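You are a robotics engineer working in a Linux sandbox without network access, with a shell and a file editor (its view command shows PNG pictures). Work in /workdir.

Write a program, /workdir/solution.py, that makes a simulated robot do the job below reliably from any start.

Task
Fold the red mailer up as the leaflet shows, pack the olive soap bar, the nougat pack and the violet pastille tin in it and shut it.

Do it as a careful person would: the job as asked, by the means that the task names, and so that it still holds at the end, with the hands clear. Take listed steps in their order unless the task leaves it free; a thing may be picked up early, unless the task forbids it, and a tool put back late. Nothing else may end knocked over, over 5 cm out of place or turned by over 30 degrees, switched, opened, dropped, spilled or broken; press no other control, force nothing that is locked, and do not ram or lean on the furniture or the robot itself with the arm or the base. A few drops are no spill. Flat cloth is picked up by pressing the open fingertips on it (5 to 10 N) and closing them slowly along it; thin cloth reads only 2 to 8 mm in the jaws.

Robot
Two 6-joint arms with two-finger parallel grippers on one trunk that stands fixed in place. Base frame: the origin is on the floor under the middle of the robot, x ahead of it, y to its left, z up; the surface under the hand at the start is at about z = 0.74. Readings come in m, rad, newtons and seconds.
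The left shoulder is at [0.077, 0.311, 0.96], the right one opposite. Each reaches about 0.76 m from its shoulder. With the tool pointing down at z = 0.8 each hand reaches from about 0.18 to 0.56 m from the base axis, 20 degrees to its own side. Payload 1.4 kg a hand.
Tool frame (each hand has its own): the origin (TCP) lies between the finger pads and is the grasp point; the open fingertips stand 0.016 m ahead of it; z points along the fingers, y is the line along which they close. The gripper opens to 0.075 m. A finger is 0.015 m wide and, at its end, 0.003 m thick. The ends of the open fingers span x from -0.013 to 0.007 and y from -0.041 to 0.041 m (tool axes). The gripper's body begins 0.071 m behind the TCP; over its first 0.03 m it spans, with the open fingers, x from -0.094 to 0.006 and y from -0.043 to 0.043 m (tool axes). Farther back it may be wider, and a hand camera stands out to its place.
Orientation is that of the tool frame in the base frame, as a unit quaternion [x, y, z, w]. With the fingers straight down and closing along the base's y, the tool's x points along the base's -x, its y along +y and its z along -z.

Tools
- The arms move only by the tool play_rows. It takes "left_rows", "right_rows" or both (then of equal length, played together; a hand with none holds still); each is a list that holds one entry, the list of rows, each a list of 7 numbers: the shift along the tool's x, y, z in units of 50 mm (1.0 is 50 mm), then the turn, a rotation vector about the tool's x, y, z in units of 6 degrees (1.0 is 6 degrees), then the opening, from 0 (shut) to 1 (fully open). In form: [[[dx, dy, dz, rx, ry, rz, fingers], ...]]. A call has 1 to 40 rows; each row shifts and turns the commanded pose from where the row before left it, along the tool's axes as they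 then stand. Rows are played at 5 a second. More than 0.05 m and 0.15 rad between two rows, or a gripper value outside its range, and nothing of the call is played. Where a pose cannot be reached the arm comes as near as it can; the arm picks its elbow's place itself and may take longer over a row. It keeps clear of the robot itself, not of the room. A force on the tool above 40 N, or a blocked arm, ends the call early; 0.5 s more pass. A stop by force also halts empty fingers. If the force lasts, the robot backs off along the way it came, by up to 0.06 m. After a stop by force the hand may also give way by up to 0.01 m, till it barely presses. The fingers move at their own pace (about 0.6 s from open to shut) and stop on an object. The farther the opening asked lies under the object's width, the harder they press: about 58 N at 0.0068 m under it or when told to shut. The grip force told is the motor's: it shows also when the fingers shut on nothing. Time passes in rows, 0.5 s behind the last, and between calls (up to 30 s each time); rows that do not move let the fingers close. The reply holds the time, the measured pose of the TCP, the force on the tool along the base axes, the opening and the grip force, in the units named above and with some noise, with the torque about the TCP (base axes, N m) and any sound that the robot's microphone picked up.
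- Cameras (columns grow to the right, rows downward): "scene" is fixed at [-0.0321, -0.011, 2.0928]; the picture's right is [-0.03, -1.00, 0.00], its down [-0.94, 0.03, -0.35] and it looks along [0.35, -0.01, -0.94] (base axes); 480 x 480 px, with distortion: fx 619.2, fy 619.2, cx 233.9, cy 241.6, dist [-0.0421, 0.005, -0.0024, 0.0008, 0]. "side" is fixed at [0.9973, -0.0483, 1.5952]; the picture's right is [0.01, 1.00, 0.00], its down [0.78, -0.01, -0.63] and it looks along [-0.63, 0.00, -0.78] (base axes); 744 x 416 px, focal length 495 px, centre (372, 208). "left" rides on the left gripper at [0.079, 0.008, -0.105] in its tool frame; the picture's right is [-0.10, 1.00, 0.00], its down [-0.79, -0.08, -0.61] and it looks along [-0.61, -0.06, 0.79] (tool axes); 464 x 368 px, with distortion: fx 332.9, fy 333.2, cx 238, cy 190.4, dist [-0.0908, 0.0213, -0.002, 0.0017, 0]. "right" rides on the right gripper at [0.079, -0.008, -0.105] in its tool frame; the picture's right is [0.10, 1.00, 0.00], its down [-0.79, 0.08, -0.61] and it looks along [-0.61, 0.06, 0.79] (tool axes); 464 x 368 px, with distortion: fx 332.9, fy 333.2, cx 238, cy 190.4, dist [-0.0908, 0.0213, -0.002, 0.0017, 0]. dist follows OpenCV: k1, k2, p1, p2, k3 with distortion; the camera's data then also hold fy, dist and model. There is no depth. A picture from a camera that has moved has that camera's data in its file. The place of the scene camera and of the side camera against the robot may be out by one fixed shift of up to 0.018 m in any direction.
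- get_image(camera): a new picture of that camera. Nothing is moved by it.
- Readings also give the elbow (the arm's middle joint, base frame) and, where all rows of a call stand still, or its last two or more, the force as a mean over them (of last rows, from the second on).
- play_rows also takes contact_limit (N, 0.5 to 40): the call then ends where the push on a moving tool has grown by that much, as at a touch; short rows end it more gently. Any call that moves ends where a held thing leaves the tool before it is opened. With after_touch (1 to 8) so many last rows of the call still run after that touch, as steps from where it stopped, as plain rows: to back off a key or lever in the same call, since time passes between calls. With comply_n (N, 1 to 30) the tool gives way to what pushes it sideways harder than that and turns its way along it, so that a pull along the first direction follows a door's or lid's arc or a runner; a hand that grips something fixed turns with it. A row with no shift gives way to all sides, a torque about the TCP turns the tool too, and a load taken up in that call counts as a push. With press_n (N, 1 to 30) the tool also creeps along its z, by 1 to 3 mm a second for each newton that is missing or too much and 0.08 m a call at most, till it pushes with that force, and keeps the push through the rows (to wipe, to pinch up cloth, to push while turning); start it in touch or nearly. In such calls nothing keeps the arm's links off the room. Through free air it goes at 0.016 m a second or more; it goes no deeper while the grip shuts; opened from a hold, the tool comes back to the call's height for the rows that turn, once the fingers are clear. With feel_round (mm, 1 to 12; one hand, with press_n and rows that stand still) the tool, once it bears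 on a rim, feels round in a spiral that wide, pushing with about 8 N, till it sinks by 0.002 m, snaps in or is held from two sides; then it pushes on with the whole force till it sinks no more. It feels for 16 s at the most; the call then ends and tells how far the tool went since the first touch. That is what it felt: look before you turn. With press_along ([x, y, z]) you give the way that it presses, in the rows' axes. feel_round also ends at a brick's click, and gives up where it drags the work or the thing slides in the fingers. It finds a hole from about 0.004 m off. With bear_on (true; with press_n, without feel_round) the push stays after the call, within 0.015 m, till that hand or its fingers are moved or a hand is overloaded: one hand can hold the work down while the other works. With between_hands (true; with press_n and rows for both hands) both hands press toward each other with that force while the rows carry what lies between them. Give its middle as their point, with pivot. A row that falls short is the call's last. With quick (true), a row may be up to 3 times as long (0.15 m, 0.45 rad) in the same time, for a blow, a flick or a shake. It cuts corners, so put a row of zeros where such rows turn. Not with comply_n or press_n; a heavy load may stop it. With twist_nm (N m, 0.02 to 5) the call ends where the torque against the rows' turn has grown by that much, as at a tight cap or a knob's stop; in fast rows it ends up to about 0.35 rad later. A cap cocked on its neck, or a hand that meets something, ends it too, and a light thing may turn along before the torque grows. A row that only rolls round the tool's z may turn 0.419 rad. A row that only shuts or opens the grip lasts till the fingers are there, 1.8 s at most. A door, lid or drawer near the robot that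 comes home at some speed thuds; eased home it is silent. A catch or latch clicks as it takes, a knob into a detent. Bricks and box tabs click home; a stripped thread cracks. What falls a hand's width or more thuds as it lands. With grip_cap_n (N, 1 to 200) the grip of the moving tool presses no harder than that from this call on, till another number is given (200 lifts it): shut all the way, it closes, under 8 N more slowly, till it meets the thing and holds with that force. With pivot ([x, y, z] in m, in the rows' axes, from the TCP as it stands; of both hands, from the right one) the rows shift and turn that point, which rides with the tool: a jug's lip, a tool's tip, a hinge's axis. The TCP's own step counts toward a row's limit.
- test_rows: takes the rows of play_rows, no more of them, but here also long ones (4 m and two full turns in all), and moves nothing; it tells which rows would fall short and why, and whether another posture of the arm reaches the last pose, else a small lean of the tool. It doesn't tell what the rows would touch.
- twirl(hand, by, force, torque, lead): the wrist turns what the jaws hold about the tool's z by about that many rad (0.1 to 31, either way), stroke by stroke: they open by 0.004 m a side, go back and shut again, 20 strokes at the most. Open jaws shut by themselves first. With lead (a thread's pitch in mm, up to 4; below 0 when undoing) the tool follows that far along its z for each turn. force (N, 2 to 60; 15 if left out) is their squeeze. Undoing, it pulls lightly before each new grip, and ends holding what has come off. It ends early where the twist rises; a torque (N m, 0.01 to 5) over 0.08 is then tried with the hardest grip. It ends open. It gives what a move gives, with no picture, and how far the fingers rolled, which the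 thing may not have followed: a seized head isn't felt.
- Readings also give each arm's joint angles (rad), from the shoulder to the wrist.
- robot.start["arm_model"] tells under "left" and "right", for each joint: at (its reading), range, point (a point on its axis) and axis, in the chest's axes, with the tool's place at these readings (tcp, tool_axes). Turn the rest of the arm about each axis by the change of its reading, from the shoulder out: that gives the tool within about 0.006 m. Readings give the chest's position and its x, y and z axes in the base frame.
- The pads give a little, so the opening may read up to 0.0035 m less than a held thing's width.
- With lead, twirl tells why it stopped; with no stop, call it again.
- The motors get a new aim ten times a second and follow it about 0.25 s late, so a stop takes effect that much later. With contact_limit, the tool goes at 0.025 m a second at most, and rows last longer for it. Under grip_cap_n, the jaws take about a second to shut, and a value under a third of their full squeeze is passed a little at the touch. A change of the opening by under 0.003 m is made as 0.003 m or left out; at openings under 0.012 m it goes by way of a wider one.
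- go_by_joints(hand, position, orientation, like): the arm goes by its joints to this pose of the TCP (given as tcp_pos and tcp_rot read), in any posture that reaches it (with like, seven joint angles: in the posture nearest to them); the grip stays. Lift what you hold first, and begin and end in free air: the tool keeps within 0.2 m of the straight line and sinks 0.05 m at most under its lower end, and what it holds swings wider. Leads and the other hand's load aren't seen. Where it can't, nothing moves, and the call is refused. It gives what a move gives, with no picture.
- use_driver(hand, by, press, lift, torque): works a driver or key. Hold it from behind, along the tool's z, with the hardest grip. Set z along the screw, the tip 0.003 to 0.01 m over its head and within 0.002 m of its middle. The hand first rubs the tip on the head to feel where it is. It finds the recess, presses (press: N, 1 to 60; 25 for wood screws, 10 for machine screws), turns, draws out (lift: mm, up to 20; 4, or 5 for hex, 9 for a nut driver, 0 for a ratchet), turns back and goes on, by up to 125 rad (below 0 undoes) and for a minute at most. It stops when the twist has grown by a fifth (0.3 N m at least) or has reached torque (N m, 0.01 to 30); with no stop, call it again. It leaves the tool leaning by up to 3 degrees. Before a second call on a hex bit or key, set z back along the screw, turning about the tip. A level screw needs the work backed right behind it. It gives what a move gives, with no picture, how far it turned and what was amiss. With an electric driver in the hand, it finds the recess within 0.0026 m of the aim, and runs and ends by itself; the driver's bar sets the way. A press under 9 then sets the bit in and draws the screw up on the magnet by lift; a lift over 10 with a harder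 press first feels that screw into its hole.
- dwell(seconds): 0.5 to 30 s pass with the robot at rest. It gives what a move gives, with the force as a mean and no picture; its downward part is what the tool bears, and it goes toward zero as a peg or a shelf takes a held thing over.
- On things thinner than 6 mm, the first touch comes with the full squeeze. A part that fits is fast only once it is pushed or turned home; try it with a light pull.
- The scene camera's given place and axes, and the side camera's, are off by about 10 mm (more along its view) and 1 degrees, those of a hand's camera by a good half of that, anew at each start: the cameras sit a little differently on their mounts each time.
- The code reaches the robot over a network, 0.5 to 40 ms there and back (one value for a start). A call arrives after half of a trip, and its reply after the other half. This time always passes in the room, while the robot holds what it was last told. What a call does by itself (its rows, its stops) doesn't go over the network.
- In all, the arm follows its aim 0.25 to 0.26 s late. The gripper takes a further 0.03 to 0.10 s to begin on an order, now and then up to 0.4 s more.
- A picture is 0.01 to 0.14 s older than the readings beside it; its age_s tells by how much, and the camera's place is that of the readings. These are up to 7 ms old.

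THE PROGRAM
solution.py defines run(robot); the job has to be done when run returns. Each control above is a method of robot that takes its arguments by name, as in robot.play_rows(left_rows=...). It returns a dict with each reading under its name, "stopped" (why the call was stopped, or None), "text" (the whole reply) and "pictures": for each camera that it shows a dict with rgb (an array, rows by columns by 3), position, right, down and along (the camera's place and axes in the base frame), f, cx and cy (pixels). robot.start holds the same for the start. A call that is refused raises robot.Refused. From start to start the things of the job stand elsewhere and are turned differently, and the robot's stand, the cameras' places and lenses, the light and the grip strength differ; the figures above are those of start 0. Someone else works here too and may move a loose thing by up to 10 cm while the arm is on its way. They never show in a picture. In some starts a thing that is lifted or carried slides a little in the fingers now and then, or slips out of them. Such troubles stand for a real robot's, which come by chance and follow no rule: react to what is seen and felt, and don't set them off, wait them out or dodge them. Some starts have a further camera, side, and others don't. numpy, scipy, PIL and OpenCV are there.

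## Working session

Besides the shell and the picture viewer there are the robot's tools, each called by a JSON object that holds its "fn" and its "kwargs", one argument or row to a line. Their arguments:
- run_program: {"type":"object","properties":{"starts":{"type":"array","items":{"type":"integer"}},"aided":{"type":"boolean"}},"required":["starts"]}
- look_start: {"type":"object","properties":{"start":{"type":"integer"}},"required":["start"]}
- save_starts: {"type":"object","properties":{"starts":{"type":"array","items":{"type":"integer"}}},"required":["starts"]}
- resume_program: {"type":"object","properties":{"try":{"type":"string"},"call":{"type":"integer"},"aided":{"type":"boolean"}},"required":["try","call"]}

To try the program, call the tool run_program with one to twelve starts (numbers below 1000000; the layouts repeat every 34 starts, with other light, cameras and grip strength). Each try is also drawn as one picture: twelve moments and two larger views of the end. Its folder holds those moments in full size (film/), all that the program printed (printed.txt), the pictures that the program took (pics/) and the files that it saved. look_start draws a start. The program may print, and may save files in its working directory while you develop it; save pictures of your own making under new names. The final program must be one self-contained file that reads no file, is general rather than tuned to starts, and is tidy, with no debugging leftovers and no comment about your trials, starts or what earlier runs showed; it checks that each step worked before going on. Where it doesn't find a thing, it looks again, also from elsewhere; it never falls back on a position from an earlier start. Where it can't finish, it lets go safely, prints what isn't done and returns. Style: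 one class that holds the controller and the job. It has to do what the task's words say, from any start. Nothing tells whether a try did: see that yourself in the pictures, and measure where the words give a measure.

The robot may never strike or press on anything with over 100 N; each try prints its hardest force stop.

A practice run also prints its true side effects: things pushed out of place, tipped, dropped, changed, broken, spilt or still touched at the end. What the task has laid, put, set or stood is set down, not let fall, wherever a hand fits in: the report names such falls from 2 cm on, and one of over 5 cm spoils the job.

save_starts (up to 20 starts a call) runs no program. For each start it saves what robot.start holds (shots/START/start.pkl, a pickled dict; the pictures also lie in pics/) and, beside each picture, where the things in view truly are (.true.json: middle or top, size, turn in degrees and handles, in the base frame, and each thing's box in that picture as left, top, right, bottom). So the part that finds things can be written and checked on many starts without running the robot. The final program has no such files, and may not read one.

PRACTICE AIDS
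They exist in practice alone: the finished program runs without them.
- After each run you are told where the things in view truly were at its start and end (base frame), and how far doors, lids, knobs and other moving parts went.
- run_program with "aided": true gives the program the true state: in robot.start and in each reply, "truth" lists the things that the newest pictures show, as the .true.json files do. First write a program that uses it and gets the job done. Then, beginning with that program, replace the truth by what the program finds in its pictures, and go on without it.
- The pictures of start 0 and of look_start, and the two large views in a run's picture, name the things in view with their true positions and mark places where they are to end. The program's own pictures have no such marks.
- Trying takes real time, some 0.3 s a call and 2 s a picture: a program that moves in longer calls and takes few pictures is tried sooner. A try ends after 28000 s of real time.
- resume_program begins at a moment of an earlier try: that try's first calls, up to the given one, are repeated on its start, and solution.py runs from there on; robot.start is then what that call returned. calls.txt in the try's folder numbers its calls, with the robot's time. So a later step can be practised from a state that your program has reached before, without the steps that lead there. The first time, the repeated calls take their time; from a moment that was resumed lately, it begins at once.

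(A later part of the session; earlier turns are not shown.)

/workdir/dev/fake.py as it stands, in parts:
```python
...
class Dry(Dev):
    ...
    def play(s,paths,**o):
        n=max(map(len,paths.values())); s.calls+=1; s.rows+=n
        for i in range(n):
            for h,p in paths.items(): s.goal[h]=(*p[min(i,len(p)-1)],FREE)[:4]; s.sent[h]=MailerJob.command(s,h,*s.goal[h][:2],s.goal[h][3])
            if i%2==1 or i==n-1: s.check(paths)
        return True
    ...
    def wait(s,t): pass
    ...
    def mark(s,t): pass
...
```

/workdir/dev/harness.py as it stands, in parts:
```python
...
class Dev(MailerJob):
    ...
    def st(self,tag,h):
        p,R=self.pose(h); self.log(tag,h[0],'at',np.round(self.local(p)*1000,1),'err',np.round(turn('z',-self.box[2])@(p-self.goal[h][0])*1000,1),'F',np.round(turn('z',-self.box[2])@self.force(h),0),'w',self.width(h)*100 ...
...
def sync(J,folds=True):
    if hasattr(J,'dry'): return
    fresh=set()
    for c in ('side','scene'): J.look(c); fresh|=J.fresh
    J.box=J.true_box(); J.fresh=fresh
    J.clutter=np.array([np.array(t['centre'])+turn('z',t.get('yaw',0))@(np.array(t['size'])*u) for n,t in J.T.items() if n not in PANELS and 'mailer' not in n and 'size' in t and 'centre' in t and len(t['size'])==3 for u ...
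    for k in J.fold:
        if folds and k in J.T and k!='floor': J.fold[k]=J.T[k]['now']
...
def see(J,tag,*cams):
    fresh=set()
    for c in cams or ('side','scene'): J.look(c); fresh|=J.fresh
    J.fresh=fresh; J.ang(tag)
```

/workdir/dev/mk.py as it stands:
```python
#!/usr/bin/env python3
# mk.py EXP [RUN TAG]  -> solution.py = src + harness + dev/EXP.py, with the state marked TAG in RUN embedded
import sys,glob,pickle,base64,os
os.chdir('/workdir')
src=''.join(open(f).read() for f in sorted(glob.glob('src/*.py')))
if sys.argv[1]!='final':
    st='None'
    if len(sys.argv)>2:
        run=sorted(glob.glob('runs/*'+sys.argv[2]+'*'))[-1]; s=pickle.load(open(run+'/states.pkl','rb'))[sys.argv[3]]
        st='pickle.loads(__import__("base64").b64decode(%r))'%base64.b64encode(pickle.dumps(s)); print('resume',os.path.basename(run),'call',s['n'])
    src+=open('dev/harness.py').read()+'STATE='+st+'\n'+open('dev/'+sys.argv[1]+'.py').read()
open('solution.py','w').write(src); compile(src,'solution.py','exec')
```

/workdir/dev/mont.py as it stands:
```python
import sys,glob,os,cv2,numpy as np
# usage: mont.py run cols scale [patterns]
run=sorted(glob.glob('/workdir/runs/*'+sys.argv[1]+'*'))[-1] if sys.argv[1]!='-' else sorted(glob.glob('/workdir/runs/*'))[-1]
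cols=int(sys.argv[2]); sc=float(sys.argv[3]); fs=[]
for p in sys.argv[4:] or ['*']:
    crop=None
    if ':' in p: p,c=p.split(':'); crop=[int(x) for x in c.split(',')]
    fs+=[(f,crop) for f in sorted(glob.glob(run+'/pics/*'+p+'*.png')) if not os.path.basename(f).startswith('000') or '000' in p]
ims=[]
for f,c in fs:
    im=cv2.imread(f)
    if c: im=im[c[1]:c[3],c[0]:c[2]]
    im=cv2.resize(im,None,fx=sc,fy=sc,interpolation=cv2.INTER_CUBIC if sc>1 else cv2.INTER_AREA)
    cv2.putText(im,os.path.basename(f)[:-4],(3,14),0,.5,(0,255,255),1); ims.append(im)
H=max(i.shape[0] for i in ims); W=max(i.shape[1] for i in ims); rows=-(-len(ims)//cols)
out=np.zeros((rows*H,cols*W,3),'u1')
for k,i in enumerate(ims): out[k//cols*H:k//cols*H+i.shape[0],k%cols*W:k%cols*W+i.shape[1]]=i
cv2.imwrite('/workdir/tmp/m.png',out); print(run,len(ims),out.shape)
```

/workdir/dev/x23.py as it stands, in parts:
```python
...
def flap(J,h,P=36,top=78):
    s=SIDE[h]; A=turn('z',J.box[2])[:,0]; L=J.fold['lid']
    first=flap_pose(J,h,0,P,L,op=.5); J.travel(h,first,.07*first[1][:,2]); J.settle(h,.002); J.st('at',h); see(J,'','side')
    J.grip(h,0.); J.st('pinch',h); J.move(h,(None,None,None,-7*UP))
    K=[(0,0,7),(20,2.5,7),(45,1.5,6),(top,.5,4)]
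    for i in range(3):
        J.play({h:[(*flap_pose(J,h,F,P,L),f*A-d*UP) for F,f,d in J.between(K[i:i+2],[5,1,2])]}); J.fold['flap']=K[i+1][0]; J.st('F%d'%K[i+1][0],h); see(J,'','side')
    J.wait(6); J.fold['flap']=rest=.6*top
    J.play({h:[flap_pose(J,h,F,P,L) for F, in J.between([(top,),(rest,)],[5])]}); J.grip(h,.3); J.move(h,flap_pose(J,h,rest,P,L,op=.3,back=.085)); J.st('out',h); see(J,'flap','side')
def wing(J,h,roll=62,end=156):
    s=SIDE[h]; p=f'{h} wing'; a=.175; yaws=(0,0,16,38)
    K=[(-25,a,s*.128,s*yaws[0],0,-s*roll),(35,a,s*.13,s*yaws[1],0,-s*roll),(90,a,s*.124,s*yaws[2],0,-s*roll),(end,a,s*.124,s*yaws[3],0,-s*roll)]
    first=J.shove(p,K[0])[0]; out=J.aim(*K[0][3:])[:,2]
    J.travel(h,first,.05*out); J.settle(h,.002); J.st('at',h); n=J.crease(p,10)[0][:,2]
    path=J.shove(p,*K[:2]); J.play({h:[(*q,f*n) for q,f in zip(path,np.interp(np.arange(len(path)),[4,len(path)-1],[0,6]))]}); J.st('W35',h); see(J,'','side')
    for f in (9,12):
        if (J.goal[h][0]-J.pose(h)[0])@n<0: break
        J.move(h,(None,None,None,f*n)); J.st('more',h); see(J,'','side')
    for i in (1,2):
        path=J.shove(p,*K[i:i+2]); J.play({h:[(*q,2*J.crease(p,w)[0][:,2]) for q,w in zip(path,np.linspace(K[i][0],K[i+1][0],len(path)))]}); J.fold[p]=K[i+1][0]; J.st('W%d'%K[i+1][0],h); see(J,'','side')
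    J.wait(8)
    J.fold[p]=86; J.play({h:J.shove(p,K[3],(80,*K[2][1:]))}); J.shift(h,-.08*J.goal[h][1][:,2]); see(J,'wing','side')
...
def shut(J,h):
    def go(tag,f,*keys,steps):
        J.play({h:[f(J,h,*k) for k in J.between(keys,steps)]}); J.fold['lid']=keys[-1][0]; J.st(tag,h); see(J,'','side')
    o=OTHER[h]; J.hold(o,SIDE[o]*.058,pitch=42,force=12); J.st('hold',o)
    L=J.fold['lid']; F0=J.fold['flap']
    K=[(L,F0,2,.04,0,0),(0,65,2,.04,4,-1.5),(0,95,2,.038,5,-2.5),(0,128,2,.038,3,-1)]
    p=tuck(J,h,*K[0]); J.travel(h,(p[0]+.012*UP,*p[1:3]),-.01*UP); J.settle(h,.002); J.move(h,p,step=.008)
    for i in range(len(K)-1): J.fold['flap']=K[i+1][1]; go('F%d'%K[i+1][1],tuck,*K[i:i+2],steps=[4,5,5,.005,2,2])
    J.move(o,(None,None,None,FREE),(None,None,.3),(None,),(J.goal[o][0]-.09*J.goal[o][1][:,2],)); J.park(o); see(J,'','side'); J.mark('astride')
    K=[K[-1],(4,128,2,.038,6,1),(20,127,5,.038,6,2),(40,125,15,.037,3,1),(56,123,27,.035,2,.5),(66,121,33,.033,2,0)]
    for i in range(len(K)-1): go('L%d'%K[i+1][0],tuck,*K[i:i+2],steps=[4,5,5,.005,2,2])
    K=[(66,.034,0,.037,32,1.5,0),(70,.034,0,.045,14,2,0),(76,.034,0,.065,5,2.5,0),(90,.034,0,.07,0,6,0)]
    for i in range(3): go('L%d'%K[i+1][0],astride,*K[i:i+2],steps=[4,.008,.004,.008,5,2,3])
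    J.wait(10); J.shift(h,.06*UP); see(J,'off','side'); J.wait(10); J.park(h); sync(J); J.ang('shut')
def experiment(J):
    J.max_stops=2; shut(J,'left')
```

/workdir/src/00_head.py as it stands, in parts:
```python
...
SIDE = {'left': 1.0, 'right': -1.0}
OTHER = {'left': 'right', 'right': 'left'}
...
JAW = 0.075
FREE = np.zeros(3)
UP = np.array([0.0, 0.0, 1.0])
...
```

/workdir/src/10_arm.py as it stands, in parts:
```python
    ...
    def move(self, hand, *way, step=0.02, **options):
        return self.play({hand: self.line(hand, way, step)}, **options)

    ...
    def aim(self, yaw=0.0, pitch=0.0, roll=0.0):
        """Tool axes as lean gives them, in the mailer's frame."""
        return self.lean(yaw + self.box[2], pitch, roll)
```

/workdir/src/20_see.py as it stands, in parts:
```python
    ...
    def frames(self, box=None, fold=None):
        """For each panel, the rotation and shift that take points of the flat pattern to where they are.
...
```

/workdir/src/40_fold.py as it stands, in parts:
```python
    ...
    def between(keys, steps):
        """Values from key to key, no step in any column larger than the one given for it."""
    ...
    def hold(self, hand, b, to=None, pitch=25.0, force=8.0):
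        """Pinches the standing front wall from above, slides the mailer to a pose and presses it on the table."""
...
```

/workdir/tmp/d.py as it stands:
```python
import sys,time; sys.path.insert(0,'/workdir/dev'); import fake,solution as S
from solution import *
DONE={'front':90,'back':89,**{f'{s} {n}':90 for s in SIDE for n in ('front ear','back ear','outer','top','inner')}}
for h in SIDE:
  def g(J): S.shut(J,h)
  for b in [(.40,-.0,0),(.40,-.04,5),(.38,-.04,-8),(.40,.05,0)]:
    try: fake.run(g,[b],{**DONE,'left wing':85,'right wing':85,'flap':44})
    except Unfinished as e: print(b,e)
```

```bash
cd /workdir; dev/lg | sed -E 's/ (LBE|LFE|RBE|RFE|RI|RO|RT|LO|LT|LI)=[0-9]+\??//g'; python3 dev/mont.py 061 5 1.5 '5[789]*_side:270,90,520,330' '6*_side:270,90,520,330'
```

```text
== runs/061_start6
#506 hold r at [-50.2 -59 41.4] err [3.8 -1 1.9] F [2 1 16] w 2.5
#509 F65 l at [53.4 28.3 178.5] err [4.8 3.3 -10.6] F [7 -2 3] w 56
#510 = M [.41 -.007 .742] 0 t0 flap=48 lid=12
#511 F95 l at [54.1 28.7 169.7] err [10.3 3.7 .6] F [2 0 8] w 52
#512 = M [.41 -.007 .741] 0 t0 back=91 flap=42 lid=14
#513 F128 l at [51.6 27.9 170.1] err [10.6 2.9 21.9] F [-1 4 11] w 32
#514 = M [.41 -.007 .741] 0 t0 lid=10
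#517 = M [.41 -.008 .741] 0 t0 
#517 MARK astride
#518 L4 l at [.2 29.7 138.6] err [-35 4.7 -7.2] F [-5 1 8] w 32.5
#519 = M [.41 -.008 .741] 0 t0 lid=44
#520 L20 l at [-19.7 32.7 106.6] err [-34.2 7.7 -27.5] F [3 -1 2] w 35.2
#521 = M [.409 -.008 .741] 0 t0 lid=67
#522 L40 l at [-26.1 31.7 96.8] err [-20.2 6.7 -18.1] F [4 -2 2] w 35.2
#523 = M [.409 -.008 .741] 0 t0 lid=76 RW=89
#524 L56 l at [-30.5 30.7 82.8] err [-12.5 5.7 -14.5] F [1 -0 2] w 35.2
#525 = M [.41 -.008 .741] 1 t0 flap=40 lid=86
#526 L66 l at [-25.9 22.9 85.1] err [-2.7 -2.1 -.1] F [1 0 4] w 38
#527 = M [.412 -.01 .741] 1 t0 flap=37
#528 L70 l at [-46.5 26.1 76.4] err [-13.8 1.1 -8.9] F [-1 0 2] w 46
#529 = M [.412 -.01 .741] 1 t0 flap=39 lid=81
#530 L76 l at [-51.8 25.1 75.2] err [-6.1 .1 -5.7] F [-2 1 1] w 65.5
#531 = M [.413 -.01 .741] 1 t0 
#532 L90 l at [-54.9 24.3 70] err [-3.9 -.7 3.2] F [-4 4 9] w 68.3
#533 = M [.413 -.01 .741] 1 t0 flap=35 lid=87
#536 = off M [.413 -.01 .741] 1 t0 back=91 flap=35 front=91 LW=89 lid=57 RW=88
#540 = shut M [.413 -.01 .741] 1 t0 back=91? flap=35? front=91? LW=89? lid=57? RW=88?
/workdir/runs/061_start6 15 (1080, 1875, 3)
```

```bash
cd /workdir
python3 - <<'E'
s=open('dev/x23.py').read()
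a=s.index("    J.wait(6); J.fold['flap']=rest"); b=s.index("def wing")
s=s[:a]+'''    def upper(F,tau,d,w,down):
        fr,og=J.frames(fold={**J.fold,'flap':F,'lid':L+1})['flap']; R=J.aim(-90*s,P,s*tau)
        return og+fr@[.2216+d,s*.015,-.002]-w/2*s*R[:,1],R,w/JAW,-down*UP
    K=[(top,top,.012,.012,1),(top,top,.036,.014,2),(90,74,.038,.03,4),(110,68,.038,.036,4.5),(134,66,.038,.04,4)]; steps=[5,5,.008,.008,2]
    J.play({h:[upper(*K[0])]*2})
    for i in range(4):
        J.play({h:[upper(*k) for k in J.between(K[i:i+2],steps)]}); J.fold['flap']=K[i+1][0]; J.st('F%d'%K[i+1][0],h); see(J,'','side')
    J.wait(8); see(J,'','side'); J.fold['flap']=76
    J.play({h:[upper(*k) for k in J.between([K[-1],(100,66,.038,.04,0),(66,66,.04,.04,0),(66,66,.085,.04,0)],steps)]}); J.st('out',h); see(J,'flap','side')
'''+s[b:]
s=s.replace("    o=OTHER[h]; J.hold(o,SIDE[o]*.058,pitch=42,force=12); J.st('hold',o)\n","")
s=s.replace("K=[(L,F0,2,.04,0,0),(0,65,2,.04,4,-1.5),(0,95,2,.038,5,-2.5),(0,128,2,.038,3,-1)]","K=[(L,F0,2,.04,0,0),(2,95,2,.04,4,0),(2,112,2,.039,4,0),(2,128,2,.038,3,0)]")
a=s.index("    J.move(o,(None,None,None,FREE),(None,None,.3)"); b=s.index("    K=[K[-1],(4,128")
s=s[:a]+"    J.mark('astride')\n"+s[b:].replace("(4,128,2,.038,6,1),(20,127,5,.038,6,2)","(4,128,2,.038,5,.5),(20,127,5,.038,4,1)")
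s=s.replace("J.max_stops=2; shut(J,'left')","J.max_stops=2; flap(J,'left'); sync(J); J.mark('F'); shut(J,'left')").replace("s*.025,","s*.012,")
open('dev/x23.py','w').write(s)
E
python3 dev/mk.py x23 058 RW; sed -i 's/def g(J): S.shut(J,h)/def g(J): S.flap(J,h); S.shut(J,h)/; s/,.flap.:44//' tmp/d.py; python3 tmp/d.py
```

```text
resume 058_start6 call 483
(0.4, -0.0, 0) ok
(0.4, -0.04, 5) ok
(0.38, -0.04, -8) ok
(0.4, 0.05, 0) ok
(0.4, -0.0, 0) ok
(0.4, -0.04, 5) ok
(0.38, -0.04, -8) ok
(0.4, 0.05, 0) ok
```

{"fn": "resume_program", "kwargs": {
  "try": "058_start6",
  "call": 483,
  "aided": true
}}

```text
start 6: the program ran to its end; ended at 896 s after 60 calls; force stops 0; side effects: none; picture: runs/062_start6/film.png
truly, at the start (base frame, m): red mailer middle [0.417, -0.08, 0.741], turned -90.0 degrees; olive soap bar middle [0.566, 0.16, 0.748], turned -23.0 degrees; red mailer inside top [0.421, -0.08, 0.743], turned -90.0 degrees; nougat pack middle [0.536, -0.344, 0.748], turned -64.0 degrees; violet pastille tin middle [0.382, 0.238, 0.748], turned -32.0 degrees; red mailer right front ear middle [0.333, -0.194, 0.741], turned to -0.0 degrees (shut 90.0, open 0.0); red mailer front wall middle [0.332, -0.08, 0.741], turned to 0.0 degrees (shut 90.0, open 0.0); red mailer left front ear middle [0.333, 0.034, 0.741], turned to -0.0 degrees (shut 90.0, open 0.0); red mailer right outer wall middle [0.417, -0.205, 0.741], turned to -0.0 degrees (shut 90.0, open 0.0); red mailer right wall top middle [0.417, -0.24, 0.741], turned to 0.0 degrees (shut 90.0, open 0.0); red mailer left wall top middle [0.417, 0.08, 0.741], turned to 0.0 degrees (shut 90.0, open 0.0); red mailer left inner wall middle [0.417, 0.114, 0.741], turned to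 0.0 degrees (shut 90.0, open 0.0); red mailer left outer wall middle [0.417, 0.045, 0.741], turned to -0.0 degrees (shut 90.0, open 0.0); red mailer right inner wall middle [0.417, -0.274, 0.741], turned to 0.0 degrees (shut 90.0, open 0.0); red mailer right back ear middle [0.501, -0.194, 0.741], turned to 0.0 degrees (shut 90.0, open 0.0); red mailer back wall middle [0.503, -0.08, 0.741], turned to -0.0 degrees (shut 90.0, open 0.0)
truly, at the end (base frame, m): red mailer middle [0.375, 0.001, 0.741], turned -79.0 degrees; olive soap bar middle [0.368, 0.053, 0.751], turned 99.0 degrees; violet pastille tin middle [0.357, -0.025, 0.751], turned -6.0 degrees; small tower leg middle [0.299, -0.414, 0.766], turned -90.0 degrees; small tower leg middle [0.305, -0.483, 0.766], turned 90.0 degrees; tower arch middle [0.368, -0.435, 0.762], turned -90.0 degrees; small tower leg middle [0.299, -0.546, 0.766], turned 0.0 degrees; tower arch middle [0.368, -0.52, 0.762], turned -90.0 degrees; tower arch middle [0.42, -0.435, 0.762], turned -90.0 degrees; small tower leg middle [0.299, -0.603, 0.766], turned -90.0 degrees; tower arch middle [0.42, -0.52, 0.762], turned -90.0 degrees; large tower leg middle [0.497, -0.431, 0.773], turned 180.0 degrees; large tower leg middle [0.487, -0.517, 0.773], turned -90.0 degrees; narrow tower shaft middle [0.34, -0.66, 0.761], turned -90.0 degrees; large tower leg middle [0.57, -0.441, 0.773], turned 0.0 degrees; large tower leg middle [0.57, -0.517, 0.773], turned -90.0 degrees
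truly, parts that move: red mailer right front ear turns from 90 (shut) to 0 (open) degrees: -0 at the start, -0 to 89.5 on the way, 89.5 at the end; red mailer front wall turns from 90 (shut) to 0 (open) degrees: 0 at the start, 0 to 90.6 on the way, 90.6 at the end; red mailer left front ear turns from 90 (shut) to 0 (open) degrees: -0 at the start, -0 to -0 on the way, -0 at the end; red mailer right outer wall turns from 90 (shut) to 0 (open) degrees: -0 at the start, -0 to 89.6 on the way, 89.6 at the end; red mailer right wall top turns from 90 (shut) to 0 (open) degrees: 0 at the start, 0 to 92.6 on the way, 92.4 at the end; red mailer left wall top turns from 90 (shut) to 0 (open) degrees: 0 at the start, 0 to 93.4 on the way, 93.2 at the end; red mailer left inner wall turns from 90 (shut) to 0 (open) degrees: 0 at the start, 0 to 86.1 on the way, 86.1 at the end; red mailer left outer wall turns from 90 (shut) to 0 (open) degrees: -0 at the start, -0 to 89.6 on the way, 89.6 at the end
```

```bash
cd /workdir; dev/lg | sed -E 's/ (LBE|LFE|RBE|RFE|RI|RO|RT|LO|LT|LI)=[0-9]+\??//g'; python3 dev/mont.py 062 6 1.2 '5[6789]*_side:270,90,520,330' '6*_side:270,90,520,330'
```

```text
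== runs/062_start6
#487 at l at [59.7 13.9 182.3] err [.2 -1.1 1.3] F [1 -1 0] w 37.5
#488 = M [.404 -.003 .741] -1 t0 
#489 pinch l at [58.8 14.6 178.2] err [-.6 -.4 -2.8] F [2 -0 1] w 2
#491 F20 l at [50.8 18 175.3] err [-4.5 3 -5.2] F [-0 -2 8] w 2
#492 = M [.404 -.003 .742] 0 t0 flap=16 lid=2
#493 F45 l at [49.7 16.7 173.3] err [-1.2 1.7 -4.5] F [-0 -2 7] w 2
#494 = M [.405 -.003 .743] 0 t1 flap=43
#495 F78 l at [45.5 15.2 170.4] err [-1.8 .2 -1.5] F [-3 2 8] w 2
#496 = M [.405 -.003 .742] -1 t1 flap=75
#498 F78 l at [19.9 16.4 166.2] err [-1.3 1.4 -6.2] F [1 -0 3] w 15.2
#499 = M [.405 -.003 .742] -1 t0 back=91 flap=59 lid=12
#500 F90 l at [13.9 15.5 154.8] err [-1.2 .5 -2.6] F [2 -0 4] w 30
#501 = M [.405 -.003 .741] -1 t0 
#502 F110 l at [15.2 14.9 152.9] err [1.4 -.1 10.9] F [-1 1 4] w 35
#503 = M [.405 -.003 .741] -1 t0 
#504 F134 l at [25 13.9 152.3] err [5.2 -1.1 25.9] F [-2 2 9] w 38.7
#505 = M [.405 -.003 .741] -1 t0 flap=63 lid=6
#507 = M [.405 -.003 .741] -1 t0 
#508 out l at [-27.4 14.3 188.2] err [-.4 -.7 -.6] F [1 -0 2] w 41.3
#509 = flap M [.405 -.003 .741] -1 t0 back=91 flap=36 front=90 LW=89 RW=87
#511 MARK F
#515 F95 l at [27.6 13.6 160.7] err [-6.4 1.6 -5.5] F [5 -2 6] w 53
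#516 = M [.402 -.003 .741] 0 t0 lid=26
#517 F112 l at [11.5 15.5 149.2] err [-19.6 3.5 -5.6] F [-1 1 6] w 40.5
#518 = M [.405 -.003 .741] -1 t0 lid=36
#519 F128 l at [9 15.1 145.1] err [-24.5 3.1 -.9] F [-4 3 6] w 35
#520 = M [.408 -.004 .741] -1 t0 lid=40
#520 MARK astride
#521 L4 l at [13.9 19.2 124.4] err [-16.8 7.2 -20.3] F [1 0 4] w 32
#522 = M [.411 -.004 .741] -1 t0 lid=47
#523 L20 l at [-2.2 19 113.1] err [-12.7 7 -19.2] F [6 -3 2] w 35
#524 = M [.388 -.001 .741] 8 t0 lid=49
#525 L40 l at [-14.7 16.4 99.9] err [-5.7 4.4 -12.6] F [3 0 2] w 37.7
#526 = M [.387 -.001 .741] 8 t0 lid=67 RW=88
#527 L56 l at [-21.7 15.8 87.4] err [-1.3 3.8 -7.3] F [3 -1 2] w 37.7
#528 = M [.387 -.001 .741] 8 t0 lid=82
#529 L66 l at [-22.1 10.4 84.6] err [3 -1.6 2.2] F [1 1 -0] w 37.7
#530 = M [.387 -.001 .741] 8 t0 flap=34 lid=86
#531 L70 l at [-37.1 9.9 79.8] err [-1.6 -2.1 -3.4] F [-1 0 2] w 45.5
#532 = M [.383 0 .741] 8 t0 
#533 L76 l at [-44.3 9.5 77] err [3.9 -2.5 -1.8] F [1 -1 2] w 65.3
#534 = M [.376 .001 .741] 11 t0 flap=32
#535 L90 l at [-43.6 8.9 72] err [9.3 -3.1 7.5] F [-0 2 10] w 70.7
#536 = M [.375 .001 .741] 11 t0 flap=26
#539 = off M [.375 .001 .741] 11 t0 back=91 flap=28 front=91 LW=89 lid=61 RW=88
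#543 = shut M [.375 .001 .741] 11 t0 back=91? flap=28? front=91? LW=89? lid=61? RW=88?
/workdir/runs/062_start6 29 (1440, 1800, 3)
```

```bash
cd /workdir; ls; ls dev src
```

```text
__pycache__
dev
pics
runs
shots
solution.py
src
start0
tmp
dev:
base.py
e1.py
e2.py
e3.py
e4.py
fake.py
harness.py
kin.py
lg
mk.py
mk.sh
mont.py
x1.py
x10.py
x11.py
x12.py
x13.py
x14.py
x15.py
x16.py
x17.py
x18.py
x19.py
x2.py
x20.py
x21.py
x22.py
x23.py
x3.py
x4.py
x5.py
x6.py
x7.py
x8.py
x9.py

src:
00_head.py
10_arm.py
15_hand.py
17_route.py
20_see.py
30_cal.py
40_fold.py
```

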